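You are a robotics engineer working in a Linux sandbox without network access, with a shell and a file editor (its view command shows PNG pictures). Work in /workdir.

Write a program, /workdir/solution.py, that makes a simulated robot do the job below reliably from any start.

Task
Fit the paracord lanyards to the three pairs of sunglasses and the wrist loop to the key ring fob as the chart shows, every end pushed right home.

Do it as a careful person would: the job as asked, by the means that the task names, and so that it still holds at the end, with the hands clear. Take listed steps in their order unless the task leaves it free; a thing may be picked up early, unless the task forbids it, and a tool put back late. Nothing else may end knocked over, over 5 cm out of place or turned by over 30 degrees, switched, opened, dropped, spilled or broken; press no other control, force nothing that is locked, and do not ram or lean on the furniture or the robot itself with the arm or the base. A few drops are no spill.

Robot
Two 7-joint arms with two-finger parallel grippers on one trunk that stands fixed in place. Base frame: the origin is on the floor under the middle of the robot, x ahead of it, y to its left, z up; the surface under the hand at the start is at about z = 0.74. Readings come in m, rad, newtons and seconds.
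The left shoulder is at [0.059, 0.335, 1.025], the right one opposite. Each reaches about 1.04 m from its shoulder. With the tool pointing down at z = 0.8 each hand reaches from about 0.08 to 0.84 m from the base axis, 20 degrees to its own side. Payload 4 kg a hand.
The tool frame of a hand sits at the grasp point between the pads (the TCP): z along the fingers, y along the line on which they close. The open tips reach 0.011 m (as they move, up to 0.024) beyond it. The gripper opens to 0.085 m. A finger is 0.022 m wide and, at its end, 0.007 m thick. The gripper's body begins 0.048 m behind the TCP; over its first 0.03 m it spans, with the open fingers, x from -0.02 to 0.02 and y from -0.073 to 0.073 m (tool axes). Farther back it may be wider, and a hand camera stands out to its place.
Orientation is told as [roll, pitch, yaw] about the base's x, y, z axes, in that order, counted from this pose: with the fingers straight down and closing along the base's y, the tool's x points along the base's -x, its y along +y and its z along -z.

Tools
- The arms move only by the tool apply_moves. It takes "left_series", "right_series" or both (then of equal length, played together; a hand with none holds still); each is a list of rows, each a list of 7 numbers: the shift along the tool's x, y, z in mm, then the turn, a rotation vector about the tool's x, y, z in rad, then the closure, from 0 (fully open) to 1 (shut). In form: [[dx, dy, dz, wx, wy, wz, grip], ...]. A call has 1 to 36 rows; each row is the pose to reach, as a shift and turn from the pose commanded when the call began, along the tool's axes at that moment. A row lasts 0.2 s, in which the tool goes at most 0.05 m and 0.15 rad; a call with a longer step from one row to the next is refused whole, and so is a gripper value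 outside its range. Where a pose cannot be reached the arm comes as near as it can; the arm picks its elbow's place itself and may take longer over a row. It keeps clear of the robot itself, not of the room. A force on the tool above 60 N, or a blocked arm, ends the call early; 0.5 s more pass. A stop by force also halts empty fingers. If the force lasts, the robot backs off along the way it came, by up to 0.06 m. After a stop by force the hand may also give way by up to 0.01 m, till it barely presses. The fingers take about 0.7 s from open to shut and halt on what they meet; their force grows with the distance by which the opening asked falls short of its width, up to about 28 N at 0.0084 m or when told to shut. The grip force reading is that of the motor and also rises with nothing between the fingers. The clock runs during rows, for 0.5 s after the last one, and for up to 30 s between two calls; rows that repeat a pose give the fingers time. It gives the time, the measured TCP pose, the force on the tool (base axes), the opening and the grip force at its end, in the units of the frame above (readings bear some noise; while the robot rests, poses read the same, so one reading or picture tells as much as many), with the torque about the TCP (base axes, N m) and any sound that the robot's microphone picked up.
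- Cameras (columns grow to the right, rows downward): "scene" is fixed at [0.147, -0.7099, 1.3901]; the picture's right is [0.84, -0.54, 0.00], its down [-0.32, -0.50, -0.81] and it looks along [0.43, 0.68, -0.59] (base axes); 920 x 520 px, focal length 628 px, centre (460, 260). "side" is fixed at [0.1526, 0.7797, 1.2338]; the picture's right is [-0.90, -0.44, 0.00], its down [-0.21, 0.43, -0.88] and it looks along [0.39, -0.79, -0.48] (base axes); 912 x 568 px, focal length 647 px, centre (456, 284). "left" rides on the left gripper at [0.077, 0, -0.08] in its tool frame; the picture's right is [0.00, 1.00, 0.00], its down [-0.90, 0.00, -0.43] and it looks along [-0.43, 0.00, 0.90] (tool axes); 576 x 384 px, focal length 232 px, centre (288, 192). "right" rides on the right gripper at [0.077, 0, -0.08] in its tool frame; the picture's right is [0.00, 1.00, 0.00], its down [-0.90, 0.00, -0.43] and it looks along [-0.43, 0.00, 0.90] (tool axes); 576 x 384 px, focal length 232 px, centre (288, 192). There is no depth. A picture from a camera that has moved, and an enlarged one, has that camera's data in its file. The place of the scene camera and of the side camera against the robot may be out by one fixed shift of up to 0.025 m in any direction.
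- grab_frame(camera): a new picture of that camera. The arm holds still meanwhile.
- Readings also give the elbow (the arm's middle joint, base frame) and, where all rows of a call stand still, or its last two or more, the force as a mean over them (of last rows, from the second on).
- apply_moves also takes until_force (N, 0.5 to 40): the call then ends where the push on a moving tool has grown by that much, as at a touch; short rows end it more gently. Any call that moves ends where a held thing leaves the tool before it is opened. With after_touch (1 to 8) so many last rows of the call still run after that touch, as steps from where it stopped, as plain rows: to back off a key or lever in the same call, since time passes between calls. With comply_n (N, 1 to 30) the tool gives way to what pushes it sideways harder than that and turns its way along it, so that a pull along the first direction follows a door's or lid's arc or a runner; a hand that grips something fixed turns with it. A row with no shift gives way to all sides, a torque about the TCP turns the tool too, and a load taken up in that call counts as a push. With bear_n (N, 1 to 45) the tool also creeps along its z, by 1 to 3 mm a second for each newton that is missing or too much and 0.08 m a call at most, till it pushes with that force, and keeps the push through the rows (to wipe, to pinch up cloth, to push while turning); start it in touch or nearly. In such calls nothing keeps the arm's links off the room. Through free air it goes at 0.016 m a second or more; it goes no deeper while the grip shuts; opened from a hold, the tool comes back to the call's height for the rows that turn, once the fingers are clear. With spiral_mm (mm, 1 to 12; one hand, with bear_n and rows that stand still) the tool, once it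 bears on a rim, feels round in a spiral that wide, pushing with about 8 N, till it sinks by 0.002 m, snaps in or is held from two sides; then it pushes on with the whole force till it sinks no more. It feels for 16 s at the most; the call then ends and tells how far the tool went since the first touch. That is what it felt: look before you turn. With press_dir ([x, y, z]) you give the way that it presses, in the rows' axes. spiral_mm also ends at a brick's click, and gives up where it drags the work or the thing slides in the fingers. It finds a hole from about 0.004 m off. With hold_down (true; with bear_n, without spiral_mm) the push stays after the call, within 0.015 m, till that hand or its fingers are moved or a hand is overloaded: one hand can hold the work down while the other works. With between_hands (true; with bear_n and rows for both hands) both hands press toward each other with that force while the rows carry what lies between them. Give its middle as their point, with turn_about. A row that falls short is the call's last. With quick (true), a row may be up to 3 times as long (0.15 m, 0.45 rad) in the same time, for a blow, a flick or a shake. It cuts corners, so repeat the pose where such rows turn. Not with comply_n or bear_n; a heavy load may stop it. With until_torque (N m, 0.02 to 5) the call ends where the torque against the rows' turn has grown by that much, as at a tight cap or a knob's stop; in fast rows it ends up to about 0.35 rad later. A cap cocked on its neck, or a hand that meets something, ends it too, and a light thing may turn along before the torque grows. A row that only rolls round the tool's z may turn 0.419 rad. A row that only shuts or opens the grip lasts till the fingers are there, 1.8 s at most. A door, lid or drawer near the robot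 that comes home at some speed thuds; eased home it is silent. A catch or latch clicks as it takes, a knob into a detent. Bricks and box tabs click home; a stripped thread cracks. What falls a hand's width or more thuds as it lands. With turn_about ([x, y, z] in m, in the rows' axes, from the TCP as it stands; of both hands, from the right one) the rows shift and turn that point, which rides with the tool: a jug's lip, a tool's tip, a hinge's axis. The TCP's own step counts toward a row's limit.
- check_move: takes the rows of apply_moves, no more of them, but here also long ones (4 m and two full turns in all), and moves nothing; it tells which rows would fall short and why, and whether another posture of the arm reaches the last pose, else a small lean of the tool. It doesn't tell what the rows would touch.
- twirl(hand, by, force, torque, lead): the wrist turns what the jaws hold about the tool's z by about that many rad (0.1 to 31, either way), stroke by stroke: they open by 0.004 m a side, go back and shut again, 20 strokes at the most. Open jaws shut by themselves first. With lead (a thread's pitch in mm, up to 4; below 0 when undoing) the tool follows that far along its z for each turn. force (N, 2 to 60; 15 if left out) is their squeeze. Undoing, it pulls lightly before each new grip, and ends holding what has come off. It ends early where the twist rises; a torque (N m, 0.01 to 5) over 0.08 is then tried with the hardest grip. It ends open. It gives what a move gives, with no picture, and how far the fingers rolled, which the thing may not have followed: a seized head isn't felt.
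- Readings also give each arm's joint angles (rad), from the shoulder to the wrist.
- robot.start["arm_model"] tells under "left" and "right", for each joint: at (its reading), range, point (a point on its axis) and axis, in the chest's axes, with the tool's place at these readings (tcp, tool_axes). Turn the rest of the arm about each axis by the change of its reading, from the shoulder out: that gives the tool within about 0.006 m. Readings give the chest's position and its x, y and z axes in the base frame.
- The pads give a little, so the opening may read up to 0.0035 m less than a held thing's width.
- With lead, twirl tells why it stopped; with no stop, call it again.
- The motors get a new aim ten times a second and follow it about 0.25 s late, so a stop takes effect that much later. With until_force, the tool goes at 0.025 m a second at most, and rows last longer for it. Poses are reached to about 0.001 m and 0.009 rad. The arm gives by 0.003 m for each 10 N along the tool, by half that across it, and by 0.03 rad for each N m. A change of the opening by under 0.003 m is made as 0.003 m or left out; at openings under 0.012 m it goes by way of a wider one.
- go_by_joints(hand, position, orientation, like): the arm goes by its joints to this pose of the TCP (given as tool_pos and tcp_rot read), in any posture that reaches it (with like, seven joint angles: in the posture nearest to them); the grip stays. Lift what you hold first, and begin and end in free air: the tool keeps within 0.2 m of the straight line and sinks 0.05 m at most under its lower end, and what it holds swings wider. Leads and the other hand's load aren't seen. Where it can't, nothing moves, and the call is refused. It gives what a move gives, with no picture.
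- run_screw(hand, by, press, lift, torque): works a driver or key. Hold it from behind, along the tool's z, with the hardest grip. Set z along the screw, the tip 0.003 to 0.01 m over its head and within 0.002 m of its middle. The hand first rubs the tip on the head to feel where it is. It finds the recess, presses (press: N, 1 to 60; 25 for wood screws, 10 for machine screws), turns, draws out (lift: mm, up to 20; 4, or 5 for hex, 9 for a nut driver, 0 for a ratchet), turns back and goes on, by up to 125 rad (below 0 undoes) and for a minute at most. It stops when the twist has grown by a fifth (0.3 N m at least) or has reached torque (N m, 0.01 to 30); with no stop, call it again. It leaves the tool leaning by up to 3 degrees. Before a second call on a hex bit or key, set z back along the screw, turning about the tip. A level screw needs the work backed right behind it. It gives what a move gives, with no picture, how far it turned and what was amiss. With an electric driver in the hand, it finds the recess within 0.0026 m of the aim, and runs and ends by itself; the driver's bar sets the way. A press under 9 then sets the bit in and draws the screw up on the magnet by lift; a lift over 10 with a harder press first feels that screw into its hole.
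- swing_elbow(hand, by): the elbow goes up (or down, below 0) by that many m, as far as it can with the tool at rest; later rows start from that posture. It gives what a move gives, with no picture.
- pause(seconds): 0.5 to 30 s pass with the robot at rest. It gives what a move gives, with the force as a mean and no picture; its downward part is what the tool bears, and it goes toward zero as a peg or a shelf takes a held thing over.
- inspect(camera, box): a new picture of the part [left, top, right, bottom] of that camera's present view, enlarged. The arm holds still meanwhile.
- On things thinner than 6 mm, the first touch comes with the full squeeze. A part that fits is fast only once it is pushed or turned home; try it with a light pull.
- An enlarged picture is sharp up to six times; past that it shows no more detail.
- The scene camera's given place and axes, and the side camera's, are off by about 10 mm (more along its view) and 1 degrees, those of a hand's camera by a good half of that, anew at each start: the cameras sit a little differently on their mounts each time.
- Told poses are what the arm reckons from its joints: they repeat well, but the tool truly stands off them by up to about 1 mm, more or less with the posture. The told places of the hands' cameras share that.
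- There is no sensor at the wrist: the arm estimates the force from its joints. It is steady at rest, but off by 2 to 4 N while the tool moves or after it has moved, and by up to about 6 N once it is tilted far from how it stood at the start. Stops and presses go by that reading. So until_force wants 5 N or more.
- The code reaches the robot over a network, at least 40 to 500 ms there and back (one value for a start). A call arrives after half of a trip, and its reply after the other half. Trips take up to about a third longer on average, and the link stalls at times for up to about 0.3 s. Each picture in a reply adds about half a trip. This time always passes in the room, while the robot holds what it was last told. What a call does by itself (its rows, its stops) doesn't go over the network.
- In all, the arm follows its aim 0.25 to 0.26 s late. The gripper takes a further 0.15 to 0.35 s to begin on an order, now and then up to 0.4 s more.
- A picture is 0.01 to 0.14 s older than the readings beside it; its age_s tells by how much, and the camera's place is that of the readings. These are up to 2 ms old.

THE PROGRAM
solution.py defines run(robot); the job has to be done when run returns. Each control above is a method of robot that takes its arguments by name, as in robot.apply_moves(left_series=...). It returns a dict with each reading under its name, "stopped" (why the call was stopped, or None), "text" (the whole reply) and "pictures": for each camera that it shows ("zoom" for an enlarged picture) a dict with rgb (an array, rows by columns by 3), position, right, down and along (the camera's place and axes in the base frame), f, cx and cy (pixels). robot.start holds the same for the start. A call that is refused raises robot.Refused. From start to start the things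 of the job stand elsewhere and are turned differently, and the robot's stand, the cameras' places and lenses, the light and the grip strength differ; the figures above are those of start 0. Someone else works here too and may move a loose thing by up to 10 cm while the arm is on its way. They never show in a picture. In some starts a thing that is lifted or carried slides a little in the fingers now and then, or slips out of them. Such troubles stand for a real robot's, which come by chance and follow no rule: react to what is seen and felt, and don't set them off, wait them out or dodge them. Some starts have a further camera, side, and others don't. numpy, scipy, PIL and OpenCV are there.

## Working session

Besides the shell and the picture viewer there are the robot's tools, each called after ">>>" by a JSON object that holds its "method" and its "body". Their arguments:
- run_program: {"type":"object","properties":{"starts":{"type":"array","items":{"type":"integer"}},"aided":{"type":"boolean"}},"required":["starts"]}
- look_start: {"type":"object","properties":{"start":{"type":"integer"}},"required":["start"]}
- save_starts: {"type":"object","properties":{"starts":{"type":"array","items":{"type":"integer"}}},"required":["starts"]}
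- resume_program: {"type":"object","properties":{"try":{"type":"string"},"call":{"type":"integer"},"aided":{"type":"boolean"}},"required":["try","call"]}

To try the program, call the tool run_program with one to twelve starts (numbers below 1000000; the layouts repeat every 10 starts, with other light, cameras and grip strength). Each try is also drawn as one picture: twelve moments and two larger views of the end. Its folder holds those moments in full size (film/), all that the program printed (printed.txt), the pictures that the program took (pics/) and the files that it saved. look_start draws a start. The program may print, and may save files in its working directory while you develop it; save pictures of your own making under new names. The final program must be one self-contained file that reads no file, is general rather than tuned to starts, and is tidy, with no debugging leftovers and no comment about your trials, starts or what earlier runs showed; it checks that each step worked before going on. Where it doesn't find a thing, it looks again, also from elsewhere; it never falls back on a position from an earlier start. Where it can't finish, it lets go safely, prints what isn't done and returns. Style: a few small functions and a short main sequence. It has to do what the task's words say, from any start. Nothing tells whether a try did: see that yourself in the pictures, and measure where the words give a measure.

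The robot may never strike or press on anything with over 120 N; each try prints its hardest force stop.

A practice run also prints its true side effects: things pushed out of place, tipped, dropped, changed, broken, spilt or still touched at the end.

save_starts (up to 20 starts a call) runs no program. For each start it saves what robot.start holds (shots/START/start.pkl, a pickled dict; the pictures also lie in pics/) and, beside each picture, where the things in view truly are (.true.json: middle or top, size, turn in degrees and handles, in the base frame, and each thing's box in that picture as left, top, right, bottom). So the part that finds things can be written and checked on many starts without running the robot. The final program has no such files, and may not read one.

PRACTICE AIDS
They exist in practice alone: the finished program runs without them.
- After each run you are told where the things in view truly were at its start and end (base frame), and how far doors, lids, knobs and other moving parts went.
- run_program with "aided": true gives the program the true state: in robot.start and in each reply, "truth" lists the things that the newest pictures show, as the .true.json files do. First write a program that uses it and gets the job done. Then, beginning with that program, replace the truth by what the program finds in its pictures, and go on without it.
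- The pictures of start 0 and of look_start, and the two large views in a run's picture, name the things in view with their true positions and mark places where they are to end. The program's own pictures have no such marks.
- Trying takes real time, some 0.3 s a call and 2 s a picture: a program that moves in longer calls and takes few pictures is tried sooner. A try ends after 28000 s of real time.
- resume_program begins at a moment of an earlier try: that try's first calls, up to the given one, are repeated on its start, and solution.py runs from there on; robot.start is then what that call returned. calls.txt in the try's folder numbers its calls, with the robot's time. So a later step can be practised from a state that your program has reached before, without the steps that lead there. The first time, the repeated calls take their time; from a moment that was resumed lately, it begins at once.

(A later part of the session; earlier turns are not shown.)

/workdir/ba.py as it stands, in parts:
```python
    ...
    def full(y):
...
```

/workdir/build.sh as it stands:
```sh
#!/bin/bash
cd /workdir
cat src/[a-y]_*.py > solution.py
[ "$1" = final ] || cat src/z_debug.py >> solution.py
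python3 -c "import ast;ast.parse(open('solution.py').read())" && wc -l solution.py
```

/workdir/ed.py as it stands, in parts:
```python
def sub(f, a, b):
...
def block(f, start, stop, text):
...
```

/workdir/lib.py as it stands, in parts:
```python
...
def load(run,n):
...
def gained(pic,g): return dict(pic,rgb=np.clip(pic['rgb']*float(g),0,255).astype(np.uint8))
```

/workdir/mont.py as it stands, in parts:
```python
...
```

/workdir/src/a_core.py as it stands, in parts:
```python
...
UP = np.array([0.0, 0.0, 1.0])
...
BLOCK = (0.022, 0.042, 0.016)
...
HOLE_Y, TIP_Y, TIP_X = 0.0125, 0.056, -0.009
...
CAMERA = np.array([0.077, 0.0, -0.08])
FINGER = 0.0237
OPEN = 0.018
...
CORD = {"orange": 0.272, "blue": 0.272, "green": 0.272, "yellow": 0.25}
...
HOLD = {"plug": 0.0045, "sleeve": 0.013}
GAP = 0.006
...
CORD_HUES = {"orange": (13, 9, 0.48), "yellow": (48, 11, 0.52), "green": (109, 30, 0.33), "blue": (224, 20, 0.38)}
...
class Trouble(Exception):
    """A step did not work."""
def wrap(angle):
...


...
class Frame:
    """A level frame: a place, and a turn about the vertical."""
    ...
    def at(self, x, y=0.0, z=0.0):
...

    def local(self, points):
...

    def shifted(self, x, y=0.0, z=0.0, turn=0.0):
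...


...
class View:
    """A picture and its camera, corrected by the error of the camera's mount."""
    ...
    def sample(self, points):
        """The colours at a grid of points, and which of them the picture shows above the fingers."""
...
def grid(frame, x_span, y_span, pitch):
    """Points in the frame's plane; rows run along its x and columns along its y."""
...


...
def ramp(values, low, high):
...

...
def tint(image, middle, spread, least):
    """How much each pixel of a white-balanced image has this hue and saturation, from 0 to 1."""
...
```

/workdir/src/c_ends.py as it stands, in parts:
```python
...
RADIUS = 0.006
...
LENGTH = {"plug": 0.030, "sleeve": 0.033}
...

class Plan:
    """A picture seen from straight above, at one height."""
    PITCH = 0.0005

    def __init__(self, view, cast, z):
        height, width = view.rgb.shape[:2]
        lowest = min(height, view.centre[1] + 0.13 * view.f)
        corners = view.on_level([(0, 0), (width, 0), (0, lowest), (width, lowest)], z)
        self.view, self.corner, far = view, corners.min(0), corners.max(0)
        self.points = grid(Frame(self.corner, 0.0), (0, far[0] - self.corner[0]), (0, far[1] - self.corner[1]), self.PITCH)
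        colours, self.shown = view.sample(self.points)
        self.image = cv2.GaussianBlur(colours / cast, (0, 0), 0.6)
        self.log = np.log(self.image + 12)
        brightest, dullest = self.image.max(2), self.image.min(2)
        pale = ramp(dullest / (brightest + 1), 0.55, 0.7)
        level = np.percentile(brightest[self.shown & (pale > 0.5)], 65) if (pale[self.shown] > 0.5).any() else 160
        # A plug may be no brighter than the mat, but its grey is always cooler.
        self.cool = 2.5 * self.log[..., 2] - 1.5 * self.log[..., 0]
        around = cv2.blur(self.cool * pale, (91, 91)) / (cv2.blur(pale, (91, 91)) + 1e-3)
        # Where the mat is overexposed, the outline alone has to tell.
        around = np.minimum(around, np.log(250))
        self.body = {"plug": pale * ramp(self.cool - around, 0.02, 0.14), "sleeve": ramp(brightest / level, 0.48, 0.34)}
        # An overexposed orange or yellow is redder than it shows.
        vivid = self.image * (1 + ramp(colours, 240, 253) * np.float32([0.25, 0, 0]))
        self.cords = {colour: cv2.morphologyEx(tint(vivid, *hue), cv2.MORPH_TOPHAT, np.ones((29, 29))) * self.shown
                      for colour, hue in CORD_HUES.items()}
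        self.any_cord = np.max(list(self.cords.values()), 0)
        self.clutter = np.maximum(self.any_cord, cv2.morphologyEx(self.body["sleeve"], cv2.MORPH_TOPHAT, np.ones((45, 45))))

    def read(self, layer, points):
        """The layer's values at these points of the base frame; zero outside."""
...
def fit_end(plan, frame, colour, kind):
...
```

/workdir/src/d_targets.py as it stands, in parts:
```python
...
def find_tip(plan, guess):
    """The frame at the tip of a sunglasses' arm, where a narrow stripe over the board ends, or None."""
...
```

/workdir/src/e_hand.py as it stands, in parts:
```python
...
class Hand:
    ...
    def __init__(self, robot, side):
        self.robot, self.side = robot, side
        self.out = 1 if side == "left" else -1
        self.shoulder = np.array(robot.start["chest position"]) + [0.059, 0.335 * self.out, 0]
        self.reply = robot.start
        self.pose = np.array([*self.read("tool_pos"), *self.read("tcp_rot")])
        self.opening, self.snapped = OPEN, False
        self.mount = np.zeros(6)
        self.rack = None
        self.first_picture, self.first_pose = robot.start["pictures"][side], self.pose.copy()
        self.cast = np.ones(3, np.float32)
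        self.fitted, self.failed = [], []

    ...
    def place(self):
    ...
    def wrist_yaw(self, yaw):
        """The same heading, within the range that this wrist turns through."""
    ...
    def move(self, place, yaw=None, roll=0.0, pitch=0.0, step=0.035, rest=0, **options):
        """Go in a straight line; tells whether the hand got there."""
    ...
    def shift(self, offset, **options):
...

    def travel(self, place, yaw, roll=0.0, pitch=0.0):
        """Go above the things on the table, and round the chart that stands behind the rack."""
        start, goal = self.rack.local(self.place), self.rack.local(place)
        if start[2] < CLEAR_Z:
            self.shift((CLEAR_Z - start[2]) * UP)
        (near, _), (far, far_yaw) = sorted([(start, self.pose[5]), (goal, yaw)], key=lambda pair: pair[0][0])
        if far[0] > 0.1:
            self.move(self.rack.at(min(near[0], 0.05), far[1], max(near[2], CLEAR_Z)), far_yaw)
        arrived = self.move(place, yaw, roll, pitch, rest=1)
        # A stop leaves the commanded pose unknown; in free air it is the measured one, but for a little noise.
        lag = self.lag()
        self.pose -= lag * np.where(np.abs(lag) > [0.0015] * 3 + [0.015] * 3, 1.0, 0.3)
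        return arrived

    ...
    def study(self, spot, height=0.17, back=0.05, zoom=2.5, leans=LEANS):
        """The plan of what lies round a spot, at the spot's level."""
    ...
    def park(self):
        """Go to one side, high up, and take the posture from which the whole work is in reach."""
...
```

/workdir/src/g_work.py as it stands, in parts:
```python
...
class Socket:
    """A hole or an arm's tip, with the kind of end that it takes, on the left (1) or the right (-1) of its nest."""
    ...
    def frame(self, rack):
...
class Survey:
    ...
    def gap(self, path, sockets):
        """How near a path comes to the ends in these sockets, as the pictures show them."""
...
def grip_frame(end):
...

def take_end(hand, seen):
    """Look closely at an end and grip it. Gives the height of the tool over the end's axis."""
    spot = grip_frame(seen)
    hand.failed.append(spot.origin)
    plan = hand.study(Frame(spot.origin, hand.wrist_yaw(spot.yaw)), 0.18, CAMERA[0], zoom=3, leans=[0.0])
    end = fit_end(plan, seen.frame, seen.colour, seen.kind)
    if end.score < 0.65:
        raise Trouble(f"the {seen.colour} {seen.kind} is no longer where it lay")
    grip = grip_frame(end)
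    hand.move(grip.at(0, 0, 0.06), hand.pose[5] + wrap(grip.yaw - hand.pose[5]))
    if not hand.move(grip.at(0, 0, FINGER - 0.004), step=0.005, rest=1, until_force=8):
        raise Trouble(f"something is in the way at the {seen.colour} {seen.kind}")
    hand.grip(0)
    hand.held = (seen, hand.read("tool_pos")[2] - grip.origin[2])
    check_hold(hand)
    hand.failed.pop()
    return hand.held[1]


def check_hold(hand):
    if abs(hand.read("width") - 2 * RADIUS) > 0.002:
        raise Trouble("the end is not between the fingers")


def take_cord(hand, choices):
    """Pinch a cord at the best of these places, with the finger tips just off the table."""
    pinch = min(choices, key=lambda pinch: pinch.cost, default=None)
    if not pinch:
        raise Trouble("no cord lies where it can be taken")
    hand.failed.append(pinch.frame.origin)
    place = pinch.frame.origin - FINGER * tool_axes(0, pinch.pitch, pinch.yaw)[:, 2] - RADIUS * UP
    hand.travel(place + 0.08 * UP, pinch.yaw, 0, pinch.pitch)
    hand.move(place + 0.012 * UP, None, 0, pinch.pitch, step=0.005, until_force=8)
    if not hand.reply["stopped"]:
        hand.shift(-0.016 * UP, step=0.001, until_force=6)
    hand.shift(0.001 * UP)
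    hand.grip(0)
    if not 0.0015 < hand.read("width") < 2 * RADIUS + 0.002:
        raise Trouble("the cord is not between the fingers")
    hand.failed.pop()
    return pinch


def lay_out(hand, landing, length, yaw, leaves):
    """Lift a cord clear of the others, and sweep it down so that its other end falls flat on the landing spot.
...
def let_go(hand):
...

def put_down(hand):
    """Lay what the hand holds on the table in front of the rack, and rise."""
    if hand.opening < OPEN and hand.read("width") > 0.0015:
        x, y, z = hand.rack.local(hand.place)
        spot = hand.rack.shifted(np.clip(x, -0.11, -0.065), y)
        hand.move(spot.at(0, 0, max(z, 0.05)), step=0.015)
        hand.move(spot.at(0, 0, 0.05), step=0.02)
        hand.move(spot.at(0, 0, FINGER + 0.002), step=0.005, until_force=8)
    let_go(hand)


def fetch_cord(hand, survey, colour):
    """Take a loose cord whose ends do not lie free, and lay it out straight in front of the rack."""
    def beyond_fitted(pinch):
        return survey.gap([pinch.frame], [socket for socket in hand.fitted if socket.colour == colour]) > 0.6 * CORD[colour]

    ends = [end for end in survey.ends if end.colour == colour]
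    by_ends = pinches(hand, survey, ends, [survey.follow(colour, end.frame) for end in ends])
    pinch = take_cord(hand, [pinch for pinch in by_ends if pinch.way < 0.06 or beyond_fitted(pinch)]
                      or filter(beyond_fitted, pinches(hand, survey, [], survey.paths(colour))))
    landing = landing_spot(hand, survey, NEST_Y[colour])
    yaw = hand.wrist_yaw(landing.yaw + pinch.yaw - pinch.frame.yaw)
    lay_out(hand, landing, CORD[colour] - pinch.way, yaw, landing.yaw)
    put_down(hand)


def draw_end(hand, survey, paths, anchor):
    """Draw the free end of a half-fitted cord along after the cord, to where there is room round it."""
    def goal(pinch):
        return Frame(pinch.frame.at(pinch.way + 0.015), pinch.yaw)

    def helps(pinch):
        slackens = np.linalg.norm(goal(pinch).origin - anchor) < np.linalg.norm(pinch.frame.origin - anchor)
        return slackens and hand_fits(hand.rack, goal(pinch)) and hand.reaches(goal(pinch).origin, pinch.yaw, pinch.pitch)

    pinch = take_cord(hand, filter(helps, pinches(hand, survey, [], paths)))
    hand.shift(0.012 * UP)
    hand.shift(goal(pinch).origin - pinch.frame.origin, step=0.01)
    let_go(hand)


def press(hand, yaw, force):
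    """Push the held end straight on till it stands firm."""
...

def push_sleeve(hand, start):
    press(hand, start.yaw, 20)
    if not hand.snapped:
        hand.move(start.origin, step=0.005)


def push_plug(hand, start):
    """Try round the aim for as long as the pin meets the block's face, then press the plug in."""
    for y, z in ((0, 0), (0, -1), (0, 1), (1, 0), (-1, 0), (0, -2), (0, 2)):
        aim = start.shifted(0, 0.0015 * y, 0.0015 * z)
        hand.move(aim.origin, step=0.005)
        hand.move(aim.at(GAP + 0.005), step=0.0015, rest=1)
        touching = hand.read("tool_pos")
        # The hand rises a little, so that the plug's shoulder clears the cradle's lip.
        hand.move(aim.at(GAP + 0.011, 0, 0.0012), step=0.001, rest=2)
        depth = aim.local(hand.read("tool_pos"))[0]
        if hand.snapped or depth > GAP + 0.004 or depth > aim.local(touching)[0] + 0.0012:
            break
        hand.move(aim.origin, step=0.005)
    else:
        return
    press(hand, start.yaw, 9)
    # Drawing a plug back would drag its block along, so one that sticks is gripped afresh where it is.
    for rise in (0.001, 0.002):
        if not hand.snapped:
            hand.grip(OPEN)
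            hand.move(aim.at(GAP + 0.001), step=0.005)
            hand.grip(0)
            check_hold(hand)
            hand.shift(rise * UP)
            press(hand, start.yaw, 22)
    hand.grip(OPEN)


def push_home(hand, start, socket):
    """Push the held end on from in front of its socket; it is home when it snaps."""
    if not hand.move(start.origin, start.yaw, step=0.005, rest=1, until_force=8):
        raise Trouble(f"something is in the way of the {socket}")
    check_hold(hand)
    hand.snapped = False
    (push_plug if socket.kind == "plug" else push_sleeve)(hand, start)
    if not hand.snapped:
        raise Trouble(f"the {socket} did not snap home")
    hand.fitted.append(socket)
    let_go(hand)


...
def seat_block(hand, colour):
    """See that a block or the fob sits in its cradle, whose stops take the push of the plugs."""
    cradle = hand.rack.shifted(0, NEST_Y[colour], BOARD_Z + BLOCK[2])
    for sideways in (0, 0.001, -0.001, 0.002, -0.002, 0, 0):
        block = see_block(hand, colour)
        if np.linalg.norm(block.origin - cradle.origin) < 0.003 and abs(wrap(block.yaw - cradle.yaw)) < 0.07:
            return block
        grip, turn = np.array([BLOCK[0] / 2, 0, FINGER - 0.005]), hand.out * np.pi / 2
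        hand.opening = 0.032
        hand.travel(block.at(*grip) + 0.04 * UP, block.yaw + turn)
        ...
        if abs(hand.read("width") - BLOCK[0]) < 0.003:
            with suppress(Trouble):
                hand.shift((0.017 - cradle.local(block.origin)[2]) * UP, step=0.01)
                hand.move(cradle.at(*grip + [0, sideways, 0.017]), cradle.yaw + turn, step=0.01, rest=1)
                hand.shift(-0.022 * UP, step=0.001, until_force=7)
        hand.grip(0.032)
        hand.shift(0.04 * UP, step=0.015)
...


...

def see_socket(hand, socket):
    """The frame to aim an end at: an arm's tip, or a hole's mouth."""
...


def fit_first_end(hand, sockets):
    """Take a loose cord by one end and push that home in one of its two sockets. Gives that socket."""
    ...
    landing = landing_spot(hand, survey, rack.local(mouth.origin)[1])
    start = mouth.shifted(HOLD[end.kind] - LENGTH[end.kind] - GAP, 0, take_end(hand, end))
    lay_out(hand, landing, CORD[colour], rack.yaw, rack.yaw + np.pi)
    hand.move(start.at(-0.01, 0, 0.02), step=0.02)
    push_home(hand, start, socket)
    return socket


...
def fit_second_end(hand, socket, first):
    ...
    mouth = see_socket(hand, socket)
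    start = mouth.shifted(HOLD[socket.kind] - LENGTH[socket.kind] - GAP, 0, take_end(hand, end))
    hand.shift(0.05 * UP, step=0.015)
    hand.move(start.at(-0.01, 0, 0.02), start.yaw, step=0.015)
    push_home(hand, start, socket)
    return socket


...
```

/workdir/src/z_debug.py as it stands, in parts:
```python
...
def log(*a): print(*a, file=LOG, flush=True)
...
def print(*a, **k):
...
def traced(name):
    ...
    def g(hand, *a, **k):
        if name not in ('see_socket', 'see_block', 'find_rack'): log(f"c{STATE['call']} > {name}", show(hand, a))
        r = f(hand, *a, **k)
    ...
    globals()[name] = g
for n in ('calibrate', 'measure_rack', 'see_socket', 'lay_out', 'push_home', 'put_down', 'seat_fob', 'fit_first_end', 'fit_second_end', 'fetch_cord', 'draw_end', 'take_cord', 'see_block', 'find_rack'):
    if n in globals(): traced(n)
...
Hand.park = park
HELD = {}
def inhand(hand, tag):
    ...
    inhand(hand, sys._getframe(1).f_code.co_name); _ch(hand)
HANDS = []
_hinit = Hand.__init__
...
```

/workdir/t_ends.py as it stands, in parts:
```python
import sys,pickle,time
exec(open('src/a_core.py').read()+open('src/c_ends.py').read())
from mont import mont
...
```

View /workdir/v/m.png

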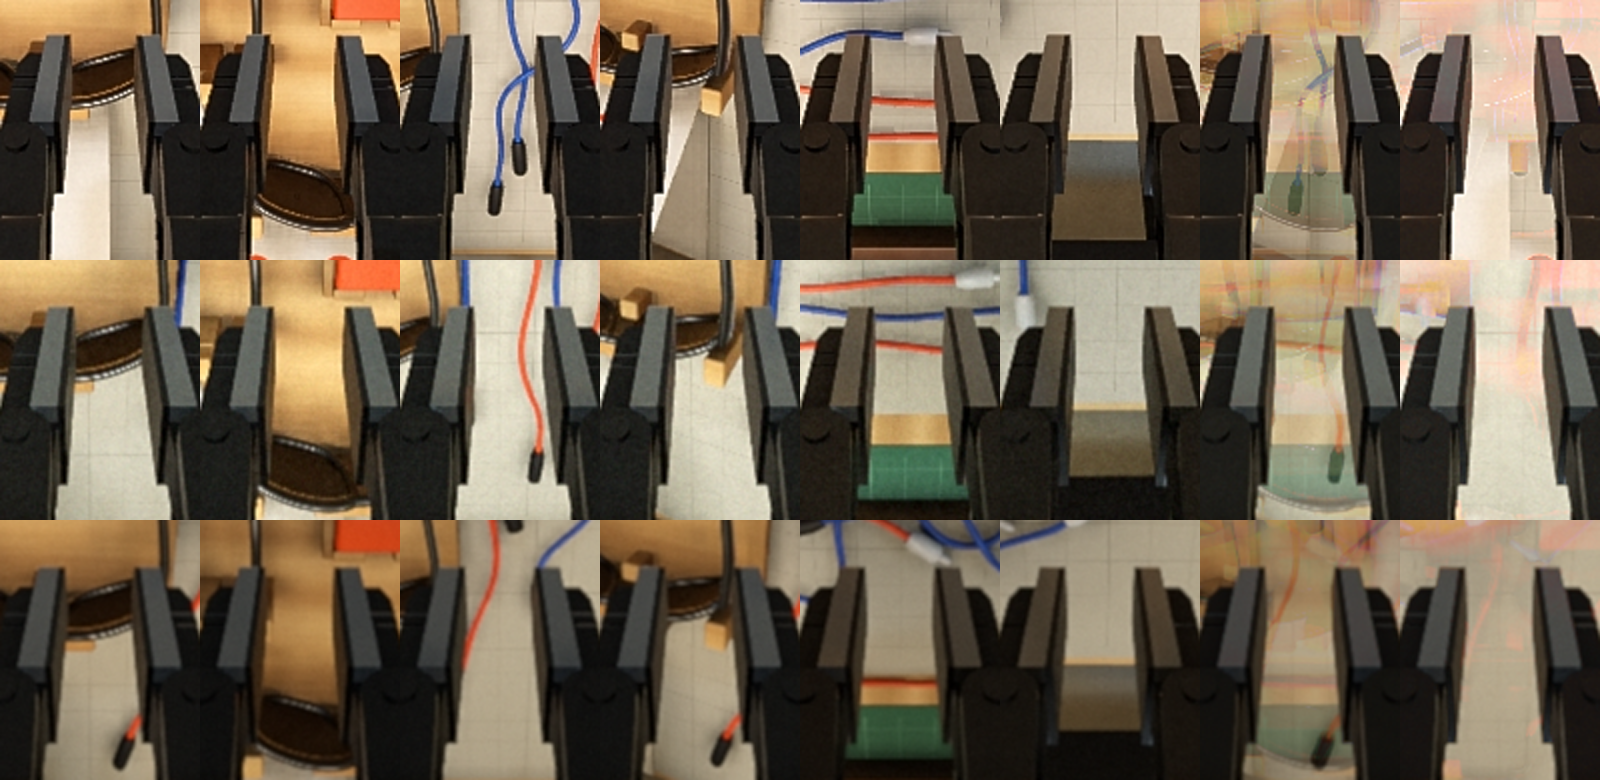

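```bash
cd /workdir; cat > t_fing.py <<'EOF'
import glob,json
exec(open('lib.py').read())
def pic(f):
    d={k:np.array(v) for k,v in json.load(open(f[:-3]+'json')).items()}; d['rgb']=cv2.imread(f)[...,::-1]; return d
for run in sorted(glob.glob('runs/030*')):
    H=pickle.load(open(run+'/held.pkl','rb')); out=[]
    for side in ('left','right'):
        fs=sorted(glob.glob(f'{run}/pics/???_{side}.png')); fs=fs[-6:]
        P=[pic(f) for f in fs]; n0=int(fs[-1].split('/')[-1][:3])
        ns=[n for n in sorted(H) if n>n0][:1]; mount=H[ns[0]][1]
        p=P[0]; told=np.column_stack([p['right'],p['down'],p['along']])
        a=np.arctan2(0.4292,0.9033); cam=np.array([[0,-np.cos(a),-np.sin(a)],[1,0,0],[0,-np.sin(a),np.cos(a)]])
        T=told@cam.T; tcp=p['position']-T@CAMERA
        v=View(dict(p,rgb=np.max([q['rgb'] for q in P],0)),mount)
        xs,ys=np.linspace(-.008,.008,9),np.linspace(-.013,.013,131)
        pts=tcp+np.stack(np.broadcast_arrays(xs[:,None],ys[None],FINGER),-1)@T.T
        light=v.sample(pts)[0].max(2).mean(0); gap=ramp(light/np.median(light[40:90]),0.55,0.75)
        s=gap@ys/gap.sum()
        # cord entry offsets in the held pictures
        offs=[]
        for n in sorted(H):
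            if not np.allclose(H[n][1],mount): continue
            f=glob.glob(f'{run}/h{n:03d}_push_home.jpg')
            if not f: continue
            pc,m,cast,end,rot=H[n]; w=View(dict(pc,rgb=cv2.imread(f[0])[...,::-1]),m)
            t=tint(w.sample(grid(Frame(end[0],end[1]),(-.002,.002),(-.006,.006),.0001))[0]/cast,*CORD_HUES[end[2]]).mean(0)
            offs.append(t@np.linspace(-6,6,len(t))/t.sum())
        out.append(f'{side[0]} slit {s*1000:+.2f} w{gap.sum()*0.2:.1f} held {np.median(offs):+.2f}±{np.std(offs):.2f}')
    print(run[-3:],*out,sep=' | ')
EOF
python3 t_fing.py
```

```text
107 | l slit -0.17 w18.4 held -0.73±0.23 | r slit -0.08 w18.8 held -0.72±0.21
110 | l slit +0.11 w18.2 held -0.61±0.76 | r slit +0.09 w18.9 held +0.86±0.64
111 | l slit -0.07 w19.0 held -0.82±0.20 | r slit +0.31 w18.1 held +0.64±0.24
117 | l slit -0.10 w18.1 held -0.69±0.18 | r slit -0.36 w19.5 held -0.51±0.17
126 | l slit -0.07 w18.4 held -0.30±0.14 | r slit +0.12 w18.7 held -0.50±0.27
129 | l slit -0.09 w18.6 held -1.21±0.16 | r slit +0.15 w19.4 held +0.52±0.22
132 | l slit -0.15 w18.0 held +nan±nan | r slit -0.04 w18.3 held -0.21±0.18
133 | l slit +0.42 w18.5 held +1.19±0.16 | r slit +0.73 w18.8 held +0.84±0.20/workdir/t_fing.py:27: RuntimeWarning: invalid value encountered in scalar divide
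  offs.append(t@np.linspace(-6,6,len(t))/t.sum())
```

```bash
cd /workdir; grep -B5 -A1 "not between" runs/030*/log.txt | cut -c9-260 | sed 's/log.txt//'
```

```text
_start107/-c346 > fit_first_end ((right green plug, right green sleeve))
_start107/-survey [349, 351, 354] yp[ -84 -430]-172/1.00c0.00 gp[-112 -353]164/1.00c0.00 yp[ 158 -380]11/1.00c0.00X gs[ 145 -430]-16/0.98c0.00X
_start107/-c357 < see_block F[  -0.  -148.8   28. ]0
_start107/-c357 < see_socket F[  -0.  -161.3   20.3]0
_start107/-   c362 t650 move r [-115.5 -351.9   25. ] err [-0.7 -0.   0.7] yaw-3.41 w18.4 F [0.8 0.2 0.8] 
_start107/:!! right hand: the end is not between the fingers
_start107/-c364 > put_down ()

_start117/-c375 > fit_first_end ((right green plug, right green sleeve))
_start117/-survey [378, 380, 383] yp[ -83 -429]-168/1.00c0.00 gp[-112 -354]163/1.00c0.00 yp[ 158 -379]12/1.00c0.00X gs[ 145 -429]-16/0.97c0.00X
_start117/-c394 < see_block F[   0.3 -148.6   28. ]0
_start117/-c394 < see_socket F[   0.4 -161.1   20.3]0
_start117/-   c399 t660 move r [-116.6 -352.4   25.4] err [-0.2  0.4  0.3] yaw-3.44 w18.0 F [-0.3  0.5  0.5] 
_start117/:!! right hand: the end is not between the fingers
_start117/-c401 > put_down ()

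_start126/-c285 > fit_first_end ((left green sleeve, left green plug))
_start126/-survey [287, 289, 292] yp[ -59 -412]-173/1.00c0.00 gp[ -32 -370]-178/1.00c0.00 gp[ -43 -314]160/1.00c0.00 yp[ 186 -380]5/1.00c0.00X
_start126/-c295 < see_block F[   0.1 -148.1   28. ]0
_start126/-c295 < see_socket F[   0.1 -135.6   20.3]0
_start126/-   c300 t533 move r [ -47.  -312.3   25.6] err [0.5 0.3 0.1] yaw-3.50 w18.4 F [-1.1  0.5  0.8] 
_start126/:!! right hand: the end is not between the fingers
_start126/-c302 > put_down ()
```

```bash
cd /workdir; python3 mont.py v/m.png 3 0.8 runs/030_start107/h364* runs/030_start117/h401* runs/030_start126/h302* runs/030_start107/d359* runs/030_start117/d396* runs/030_start126/d297*; grep -A8 "not between" runs/030_start107/log.txt | cut -c1-200; grep -h "push_home (F" -A1 runs/030*/log.txt | grep -o " [lr] \[.* w[0-9.]*" | awk '{print $1, $NF}' | sort | uniq -c | tr '\n' ';'
```

```text
!! right hand: the end is not between the fingers
c364 > put_down ()
c371 > fit_first_end ((right green plug, right green sleeve))
survey [373, 375, 378] yp[ -34 -423]130/1.00c0.00 gs[ 105 -423]32/0.98c0.01X
survey [373, 375, 378, 381] yp[ -34 -423]130/1.00c0.00 gs[ 105 -423]32/0.98c0.01X
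c381 > fetch_cord (survey, green)
c381 > take_cord (42 items)
   c384 t689 move r [  91.1 -442.7   35.7] err [-0.2  0.8  0. ] yaw-1.76 w18.0 F [ 1.2 -0.9  2.2] 
   c385 t693 move r [  90.9 -441.5   23.4] err [ 0.  -0.4 -3.7] yaw-1.76 w18.0 F [-0.7  0.7  6.5] 
     52 l w12.0;      6 l w12.2;      4 l w12.5;      1 l w12.8;     43 r w12.0;      5 r w12.2;      1 r w12.5;Traceback (most recent call last):
  File "/workdir/mont.py", line 14, in <module>
    mont(sys.argv[4:],sys.argv[1],int(sys.argv[2]),float(sys.argv[3]))
    ~~~~^^^^^^^^^^^^^^^^^^^^^^^^^^^^^^^^^^^^^^^^^^^^^^^^^^^^^^^^^^^^^^
  File "/workdir/mont.py", line 4, in mont
    ims=[Image.open(f).convert('RGB') if isinstance(f,str) else Image.fromarray(f) for f in files]
         ~~~~~~~~~~^^^
    fp = builtins.open(filename, "rb")
FileNotFoundError: [Errno 2] No such file or directory: 'runs/030_start107/d359*'
```

View /workdir/v/m.png

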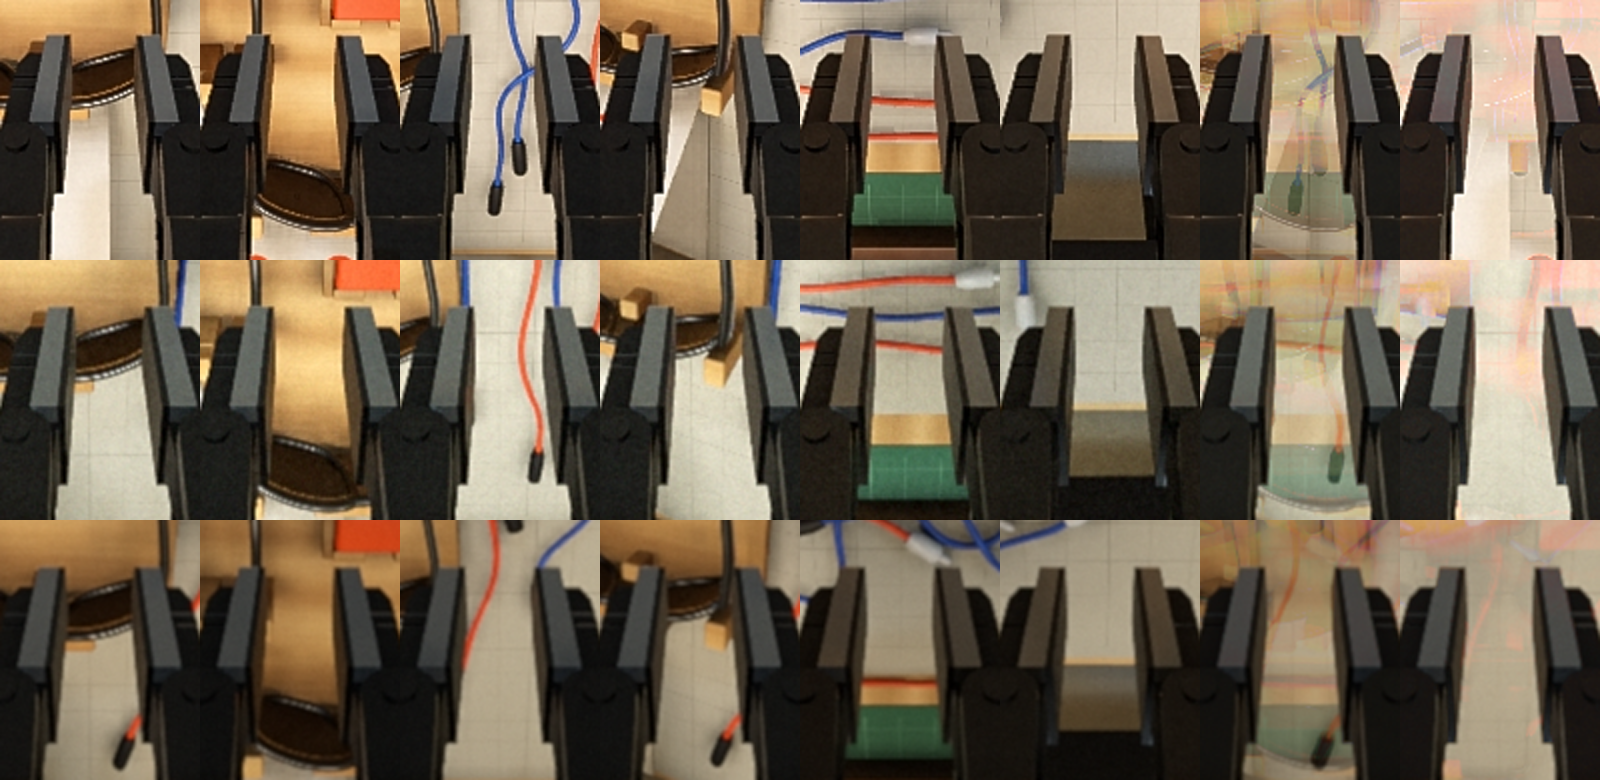

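```bash
cd /workdir; python3 mont.py v/m.png 3 0.7 runs/030_start107/h364* runs/030_start117/h401* runs/030_start126/h302* runs/030_start107/d360* runs/030_start117/d397* runs/030_start126/d298*; sed -n 360,366p runs/030_start107/calls.txt; ls runs/030_start107/d37*
```

```text
360 645.4 s inspect
361 646.7 s apply_moves
362 649.5 s apply_moves
363 650.9 s apply_moves
364 651.2 s inspect
365 652.7 s apply_moves
366 654.1 s apply_moves
runs/030_start107/d373_add.jpg
runs/030_start107/d375_add.jpg
runs/030_start107/d378_add.jpg
```

View /workdir/v/m.png

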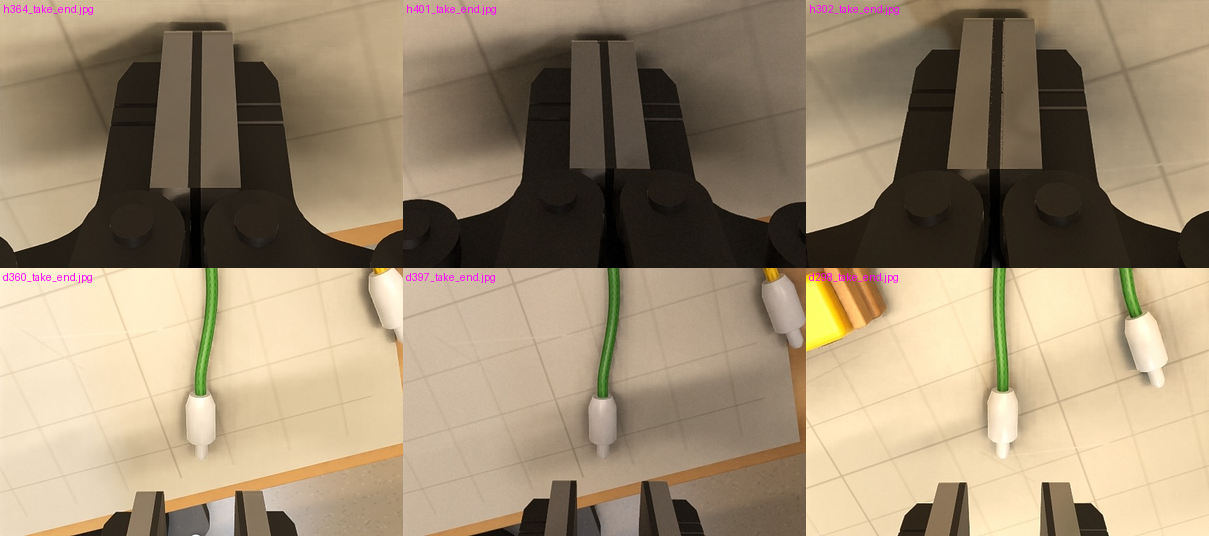

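```bash
cd /workdir; cp -r src src_030; cat ed.py; cat > e1.py <<'EOF'
from ed import *
g='src/g_work.py'
block(g,'def take_end(','def take_cord(','''def take_end(hand, seen):
    """Look closely at an end and grip it. Gives the height of the tool over the end's axis."""
    spot = grip_frame(seen)
    hand.failed.append(spot.origin)
    plan = hand.study(Frame(spot.origin, hand.wrist_yaw(spot.yaw)), 0.18, CAMERA[0], zoom=3, leans=[0.0])
    end = fit_end(plan, seen.frame, seen.colour, seen.kind)
    if end.score < 0.65:
        raise Trouble(f"the {seen.colour} {seen.kind} is no longer where it lay")
    grip = grip_frame(end)
    hand.move(grip.at(0, 0, 0.06), hand.pose[5] + wrap(grip.yaw - hand.pose[5]))
    if not hand.move(grip.at(0, 0, FINGER - 0.004), step=0.005, rest=1, until_force=8):
        raise Trouble(f"something is in the way at the {seen.colour} {seen.kind}")
    hand.take()
    check_hold(hand)
    hand.failed.pop()
    return hand.read("tool_pos")[2] - grip.origin[2]


def check_hold(hand):
    if abs(hand.read("width") - 2 * RADIUS) > 0.002:
        raise Trouble("the end is not between the fingers")


def held_shift(hand, socket, height):
    """How far ahead and to the left of its planned place the held end sits, by where its cord enters it."""
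    rear = Frame(hand.read("tool_pos") - height * UP, hand.pose[5]).shifted(-HOLD[socket.kind])
    points = grid(rear, (-0.008, 0.009), (-0.0044, 0.0044), 0.0002)
    cord = cord_tint(hand.look(rear.origin, 5).sample(points)[0], hand.cast, socket.colour)
    stub = np.flatnonzero(cord.mean(1) > 0.2)[-10:]
    if len(stub) < 10 or stub[-1] == len(cord) - 1:
        raise Trouble(f"the {socket} has slid in the fingers")
    return rear.local(np.tensordot(cord[stub], points[stub]) / cord[stub].sum())[:2]


''')
sub(g,'''    hand.shift(0.001 * UP)
    hand.grip(0)
''','''    hand.shift(0.001 * UP)
    hand.take()
''')
block(g,'def put_down(','def fetch_cord(','''def put_down(hand, pose):
    """Lay what the hand holds on the table, coming down to this pose, and rise."""
    place, (roll, pitch, yaw) = pose[:3], pose[3:]
    hand.move(np.array([*place[:2], max(hand.place[2], place[2] + 0.03)]), yaw, roll, pitch, step=0.015)
    hand.shift(place + 0.03 * UP - hand.place, step=0.02)
    hand.move(place, yaw, roll, pitch, step=0.005, until_force=8)
    let_go(hand)


def back_out(hand):
    """After a failure: put back what the hand still holds, and go clear."""
    with suppress(Trouble):
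        if hand.opening < OPEN and hand.read("width") > 0.0015:
            hand.shift(0.05 * UP, step=0.015)
            put_down(hand, hand.taken_at)
    let_go(hand)
    hand.park()


''')
sub(g,'''    put_down(hand)


def draw_end''','''    x, y, _ = hand.rack.local(hand.place)
    put_down(hand, np.array([*hand.rack.at(np.clip(x, -0.11, -0.065), y, FINGER + 0.002), 0, 0, yaw]))


def draw_end''')
sub(g,'''pinch.frame.origin, step=0.01)
    let_go''','''pinch.frame.origin, step=0.005, until_force=8)
    let_go''')
block(g,'def push_sleeve(','def push_plug(','''def line_up(hand, socket, mouth, height):
    """Bring the held end right in front of its socket. Gives the tool's frame there."""
    start = mouth.shifted(HOLD[socket.kind] - LENGTH[socket.kind] - GAP, 0, height)
    hand.move(start.at(-0.01, 0, 0.02), start.yaw, step=0.015, rest=1)
    check_hold(hand)
    start = start.shifted(*-held_shift(hand, socket, height))
    if not hand.move(start.origin, step=0.005, rest=1, until_force=8):
        raise Trouble(f"something is in the way of the {socket}")
    return start


def push_sleeve(hand, socket, tip, height):
    """Push the sleeve on. A miss swings the sunglasses, so the tip is found anew before a try higher or lower."""
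    for rise in (0, 1, -1, 0, 2, -2):
        start = line_up(hand, socket, tip.shifted(0, 0, 0.0012 * rise), height)
        press(hand, start.yaw, 22)
        if hand.snapped:
            return
        hand.move(start.at(-0.005), step=0.005)
        tip = see_tip(hand, socket, aside=0.035)


''')
sub(g,'''def push_plug(hand, start):
    """Try round the aim for as long as the pin meets the block's face, then press the plug in."""
''','''def push_plug(hand, socket, hole, height):
    """Try round the aim for as long as the pin meets the block's face, then press the plug in."""
    start = line_up(hand, socket, hole, height)
''')
block(g,'def push_home(','    if not hand.snapped:\n        raise Trouble(f"the {socket} did','''def push_home(hand, socket, mouth, height):
    """Push the held end on; it is home when it snaps."""
    hand.snapped = False
    (push_plug if socket.kind == "plug" else push_sleeve)(hand, socket, mouth, height)
''')
block(g,'def see_socket(','def fit_first_end(','''def see_tip(hand, socket, aside=0.0):
    """The frame at an arm's tip. It follows the arm's turn only if that is the way a push turns it."""
    nominal = socket.frame(hand.rack)
    for height, back in ((0.17, 0.07), (0.17, 0.12), (0.22, 0.05)):
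        tip = find_tip(hand.study(nominal.shifted(0, -socket.side * aside), height, back, zoom=3), nominal)
        if tip:
            turn = wrap(tip.yaw - nominal.yaw)
            return Frame(tip.origin, nominal.yaw + turn * (socket.side * turn < 0))
    raise Trouble(f"the tip for the {socket} is not in sight")


def see_socket(hand, socket):
    """The frame to aim an end at: an arm's tip, or a hole's mouth."""
    if socket.kind == "sleeve":
        return see_tip(hand, socket)
    return seat_block(hand, socket.colour).shifted(0, socket.side * HOLE_Y, 0.0003 - BLOCK[2] / 2)


''')
sub(g,'''    start = mouth.shifted(HOLD[end.kind] - LENGTH[end.kind] - GAP, 0, take_end(hand, end))
    lay_out(hand, landing, CORD[colour], rack.yaw, rack.yaw + np.pi)
    hand.move(start.at(-0.01, 0, 0.02), step=0.02)
    push_home(hand, start, socket)
''','''    height = take_end(hand, end)
    lay_out(hand, landing, CORD[colour], rack.yaw, rack.yaw + np.pi)
    push_home(hand, socket, mouth, height)
''')
sub(g,'''    start = mouth.shifted(HOLD[socket.kind] - LENGTH[socket.kind] - GAP, 0, take_end(hand, end))
    hand.shift(0.05 * UP, step=0.015)
    hand.move(start.at(-0.01, 0, 0.02), start.yaw, step=0.015)
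    push_home(hand, start, socket)
''','''    height = take_end(hand, end)
    hand.shift(0.05 * UP, step=0.015)
    push_home(hand, socket, mouth, height)
''')
sub(g,'''            with suppress(Trouble):
                put_down(hand)
            let_go(hand)
            hand.park()
''','''            back_out(hand)
''')
sub(g,'''        hand.grip(0)
        if abs(hand.read("width") - BLOCK[0])''','''        hand.take()
        if abs(hand.read("width") - BLOCK[0])''')
e='src/e_hand.py'
sub(e,'''    def travel(''','''    def take(self):
        """Shut the fingers, and remember where, so that the thing can be put back."""
        self.taken_at = self.pose.copy()
        self.grip(0)

    def travel(''')
sub(e,"self.opening, self.snapped = OPEN, False","self.opening, self.snapped, self.taken_at = OPEN, False, None")
c='src/c_ends.py'
sub(c,'''        # An overexposed orange or yellow is redder than it shows.
        vivid = self.image * (1 + ramp(colours, 240, 253) * np.float32([0.25, 0, 0]))
        self.cords = {colour: cv2.morphologyEx(tint(vivid, *hue), cv2.MORPH_TOPHAT, np.ones((29, 29))) * self.shown
                      for colour, hue in CORD_HUES.items()}
''','''        self.cords = {colour: cv2.morphologyEx(cord_tint(colours, cast, colour), cv2.MORPH_TOPHAT, np.ones((29, 29)))
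                      * self.shown for colour in CORD_HUES}
''')
sub(c,'''class Plan:''','''def cord_tint(colours, cast, colour):
    """How much each pixel looks like this cord. An overexposed orange or yellow is redder than it shows."""
    redder = 1 + ramp(colours, 240, 253) * np.float32([0.25, 0, 0])
    return tint(cv2.GaussianBlur(colours / cast, (0, 0), 0.6) * redder, *CORD_HUES[colour])


class Plan:''')
z='src/z_debug.py'
block(z,'HELD = {}','HANDS = []','''_hs = held_shift
def held_shift(hand, socket, height):
    keep = hand.look
    def look(*a):
        v = keep(*a); cv2.imwrite(f"h{v.n:03d}.jpg", v.rgb[..., ::-1], [1, 95]); return v
    hand.look = look
    try: r = _hs(hand, socket, height)
    finally: del hand.look
    log('   held', r * 1000, f'h{height * 1000:.1f}'); return r
''')
sub(z,"'see_socket', 'see_block', 'find_rack'): log","'see_socket', 'see_block', 'see_tip', 'find_rack'): log")
sub(z,"'put_down', 'seat_fob',","'back_out', 'see_tip', 'line_up',")
EOF
python3 e1.py && ./build.sh
cat > t_held.py <<'EOF'
import glob
exec(open('lib.py').read())
class S:  # stand-in hand
    pass
res={}
for run in sorted(glob.glob('runs/030*')):
    H=pickle.load(open(run+'/held.pkl','rb'))
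    for n in sorted(H):
        f=glob.glob(f'{run}/h{n:03d}_push_home.jpg')
        if not f: continue
        pc,m,cast,end,rot=H[n]; rgb=cv2.imread(f[0])[...,::-1]; r=[]
        for gain in (1,0.6,1.4):
            h=S(); h.cast=cast; h.pose=np.array([0,0,0,0,0,end[1]]); h.read=lambda k:Frame(end[0],end[1]).at(HOLD[end[3]]); h.look=lambda *a:View(gained(dict(pc,rgb=rgb),gain),m)
            try: r.append(held_shift(h,Socket(end[2],end[3],1),0)*1000)
            except Trouble: r.append(np.full(2,np.nan))
        r=np.array(r); res.setdefault((run[-3:],'l' if end[2] in('blue','orange') else 'r'),[]).append(f"{end[2][0]}{end[3][0]}{r[0][0]:+.1f}{r[0][1]:+.1f}"+('' if np.abs(r-r[0]).max()<0.35 else f'!{n}({np.abs(r-r[0]).max():.1f})'))
for k,v in res.items(): print(*k,*v)
EOF
python3 t_held.py
```

```text
def sub(f, a, b):
    f='/workdir/src/'+f; s=open(f).read(); assert s.count(a)==1,(f,a,s.count(a)); open(f,'w').write(s.replace(a,b))
def block(f, start, stop, text):
    f='/workdir/src/'+f; s=open(f).read(); a=s.index(start); b=s.index(stop,a+1) if stop else len(s); open(f,'w').write(s[:a]+text+s[b:])Traceback (most recent call last):
  File "/workdir/e1.py", line 3, in <module>
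    block(g,'def take_end(','def take_cord(','''def take_end(hand, seen):
    ~~~~~^^^^^^^^^^^^^^^^^^^^^^^^^^^^^^^^^^^^^^^^^^^^^^^^^^^^^^^^^^^^^^^^
        """Look closely at an end and grip it. Gives the height of the tool over the end's axis."""
        ^^^^^^^^^^^^^^^^^^^^^^^^^^^^^^^^^^^^^^^^^^^^^^^^^^^^^^^^^^^^^^^^^^^^^^^^^^^^^^^^^^^^^^^^^^^
    ...<31 lines>...
    
    
    ''')
    ^^^^
  File "/workdir/ed.py", line 4, in block
    f='/workdir/src/'+f; s=open(f).read(); a=s.index(start); b=s.index(stop,a+1) if stop else len(s); open(f,'w').write(s[:a]+text+s[b:])
                           ~~~~^^^
FileNotFoundError: [Errno 2] No such file or directory: '/workdir/src/src/g_work.py'
Traceback (most recent call last):
  File "/workdir/t_held.py", line 14, in <module>
    try: r.append(held_shift(h,Socket(end[2],end[3],1),0)*1000)
                  ^^^^^^^^^^
NameError: name 'held_shift' is not defined
```

```bash
cd /workdir; sed -i "s#='src/#='#" e1.py; python3 e1.py && ./build.sh && python3 t_held.py
```

```text
1163 solution.py
107 l bp+nan+nan!57(nan) bs+0.2-0.5!78(0.4) bp+nan+nan!111(nan) bs-0.5-0.7!132(0.6) op-2.0-0.7 os-1.0-1.1 op-1.4-0.4!219(0.4) os-0.4-0.8
107 r gp-2.8-0.4!322(4.2) gs-1.0-1.0!343(0.6) gp-2.8-0.8!428(nan) gs-1.2-0.5!449(1.4) yp+1.4-0.6 yp-0.2-0.9
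110 l bp+nan+nan!59(nan) bs+1.6-0.7!80(0.4) bp-5.2-1.1!113(nan) bs+0.6-0.5!134(0.6) op+1.1-0.3!167(3.8) os+1.8-0.4 op+2.3-0.7!221(4.8) os+0.6-0.7
110 r gp+nan+nan!305(nan) gs-3.5+1.0!326(nan) gp+nan+nan!388(nan) gs-6.6+0.1!409(nan) yp-2.2+0.9!442(4.4) yp-3.6+0.9!463(nan)
111 l bs-1.0-0.9 bp+2.4-0.1 bp+3.8-0.3 bs+0.8-0.6 op-1.8-0.7!192(2.0) os+2.2-0.9 op+0.8-0.7!246(3.2) os+0.6-0.9
111 r gp-5.8+0.6!330(nan) gs+0.0+0.8!351(3.0) gp-5.2+0.7!382(nan) gs+0.6+0.8!403(3.0) gs-0.8+0.8!428(2.2) yp-4.4+0.6!461(2.6) yp-3.8+0.5!482(2.2)
117 l bp+0.5-0.2 bs-0.2-0.4!78(0.4) bp+0.1-0.8!111(5.1) bs-1.6-0.7!132(2.7) op-0.1-0.7!165(2.8) os-1.6-0.7
117 r gp-6.6-0.5!351(nan) gs-1.4-0.9!372(3.3) gp-5.0-0.4!465(nan) gs-1.2-0.6!486(3.8) yp+0.6-0.3!520(3.2) yp+0.6-0.5!541(4.0)
126 l bp-0.4-0.1 bs-1.4-0.5!78(1.2) bp+0.3-0.3 bs-1.4-0.4 op-1.0-0.2!165(2.2) os-1.0-0.5 op-2.0-0.3!219(1.6) os-1.0-0.3
126 r gp-4.4-0.4!338(nan) gs-1.2-0.3!359(3.1) gp-4.2-0.7!392(nan) gs-2.0-0.1!413(0.6) yp-0.2-0.5 yp-0.8-1.0
129 l bp+nan+nan!59(nan) bs+1.8-1.2!80(0.4) bs+0.4-1.2 bs-1.0-1.2 bs-0.3-1.3 bs-0.5-1.0 bs-1.0-1.2!223(0.4) op+1.2-1.2!273(2.0) os+0.4-1.5 op+2.0-1.5!327(3.8) os+0.6-1.5
129 r gp-3.2+0.5!432(nan) gs+1.2+0.4!453(2.6) gp-3.6+0.8!486(nan) gs+0.0+0.7!507(1.4) yp+3.4+0.4!540(3.0) yp+2.4+0.2!561(3.0)
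132 l bp-6.6-1.2!57(nan) bs-0.2-1.3!78(0.8) bp-5.6-1.4!111(nan) bs+0.4-1.0!132(0.6) op+0.9-1.1!165(3.0) os+0.4-1.2
132 r gp+nan+nan!332(nan) gs-1.0-0.2!353(5.2) gp-6.8+0.0!386(nan) gs-1.6-0.0!407(nan) yp+1.3+0.0!440(5.7) yp+0.6-0.4!461(4.6)
133 l bp+0.6+1.2!57(0.4) bs-0.2+1.2!78(1.7) bp+2.7+1.4!111(0.5) bs+0.1+0.8 os-0.2+1.3 op-0.4+1.3 op+1.4+1.1!218(0.5) os+0.0+1.1
133 r gp-6.8+1.1!317(nan) gs-2.8+0.7!338(nan) gp-7.0+1.0!371(nan) gs-1.4+0.7!392(3.7) yp-0.6+1.2!425(2.6) yp-0.0+1.2!446(3.8)
```

```bash
cd /workdir; cat > t_h2.py <<'EOF'
exec(open('lib.py').read())
tiles=[]
for run,ns in (('107',(57,165,322,482)),('110',(59,221,305,326,409,463)),('111',(330,461)),('129',(59,540)),('132',(57,332,440)),('133',(317,))):
    run='runs/030_start'+run; H=pickle.load(open(run+'/held.pkl','rb'))
    for n in ns:
        pc,m,cast,end,rot=H[n]; v=View(dict(pc,rgb=cv2.imread(glob.glob(f'{run}/h{n:03d}*')[0])[...,::-1]),m)
        img=v.sample(grid(Frame(end[0],end[1]),(-0.012,0.012),(-0.008,0.008),0.0002))[0]/cast
        s=cv2.GaussianBlur(img,(0,0),1.2); sat=(s.max(2)-s.min(2))/(s.max(2)+10)
        tiles.append(np.vstack([img.clip(0,255),np.dstack([sat*255]*3)]).astype(np.uint8)[...,::-1])
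cv2.imwrite('v/m.png',np.hstack(tiles))
EOF
python3 t_h2.py
```

```text
Traceback (most recent call last):
  File "/workdir/t_h2.py", line 6, in <module>
    pc,m,cast,end,rot=H[n]; v=View(dict(pc,rgb=cv2.imread(glob.glob(f'{run}/h{n:03d}*')[0])[...,::-1]),m)
                      ~^^^
KeyError: 482
```

View /workdir/v/m.png

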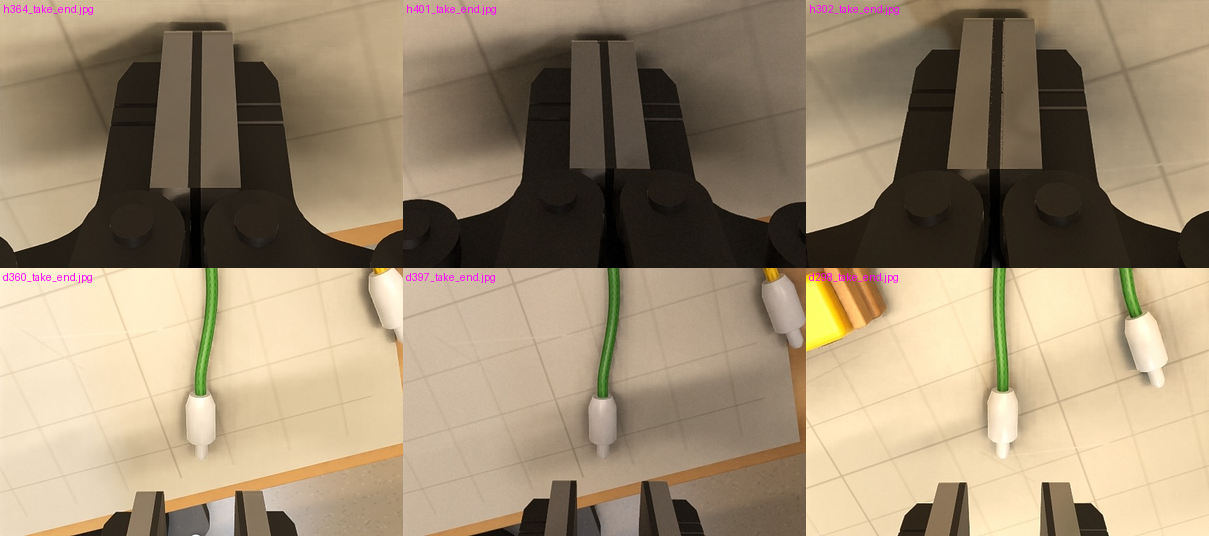

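```bash
cd /workdir; sed -i 's/(57,165,322,482)/(57,165,322)/' t_h2.py; python3 t_h2.py && echo ok
```

```text
ok
```

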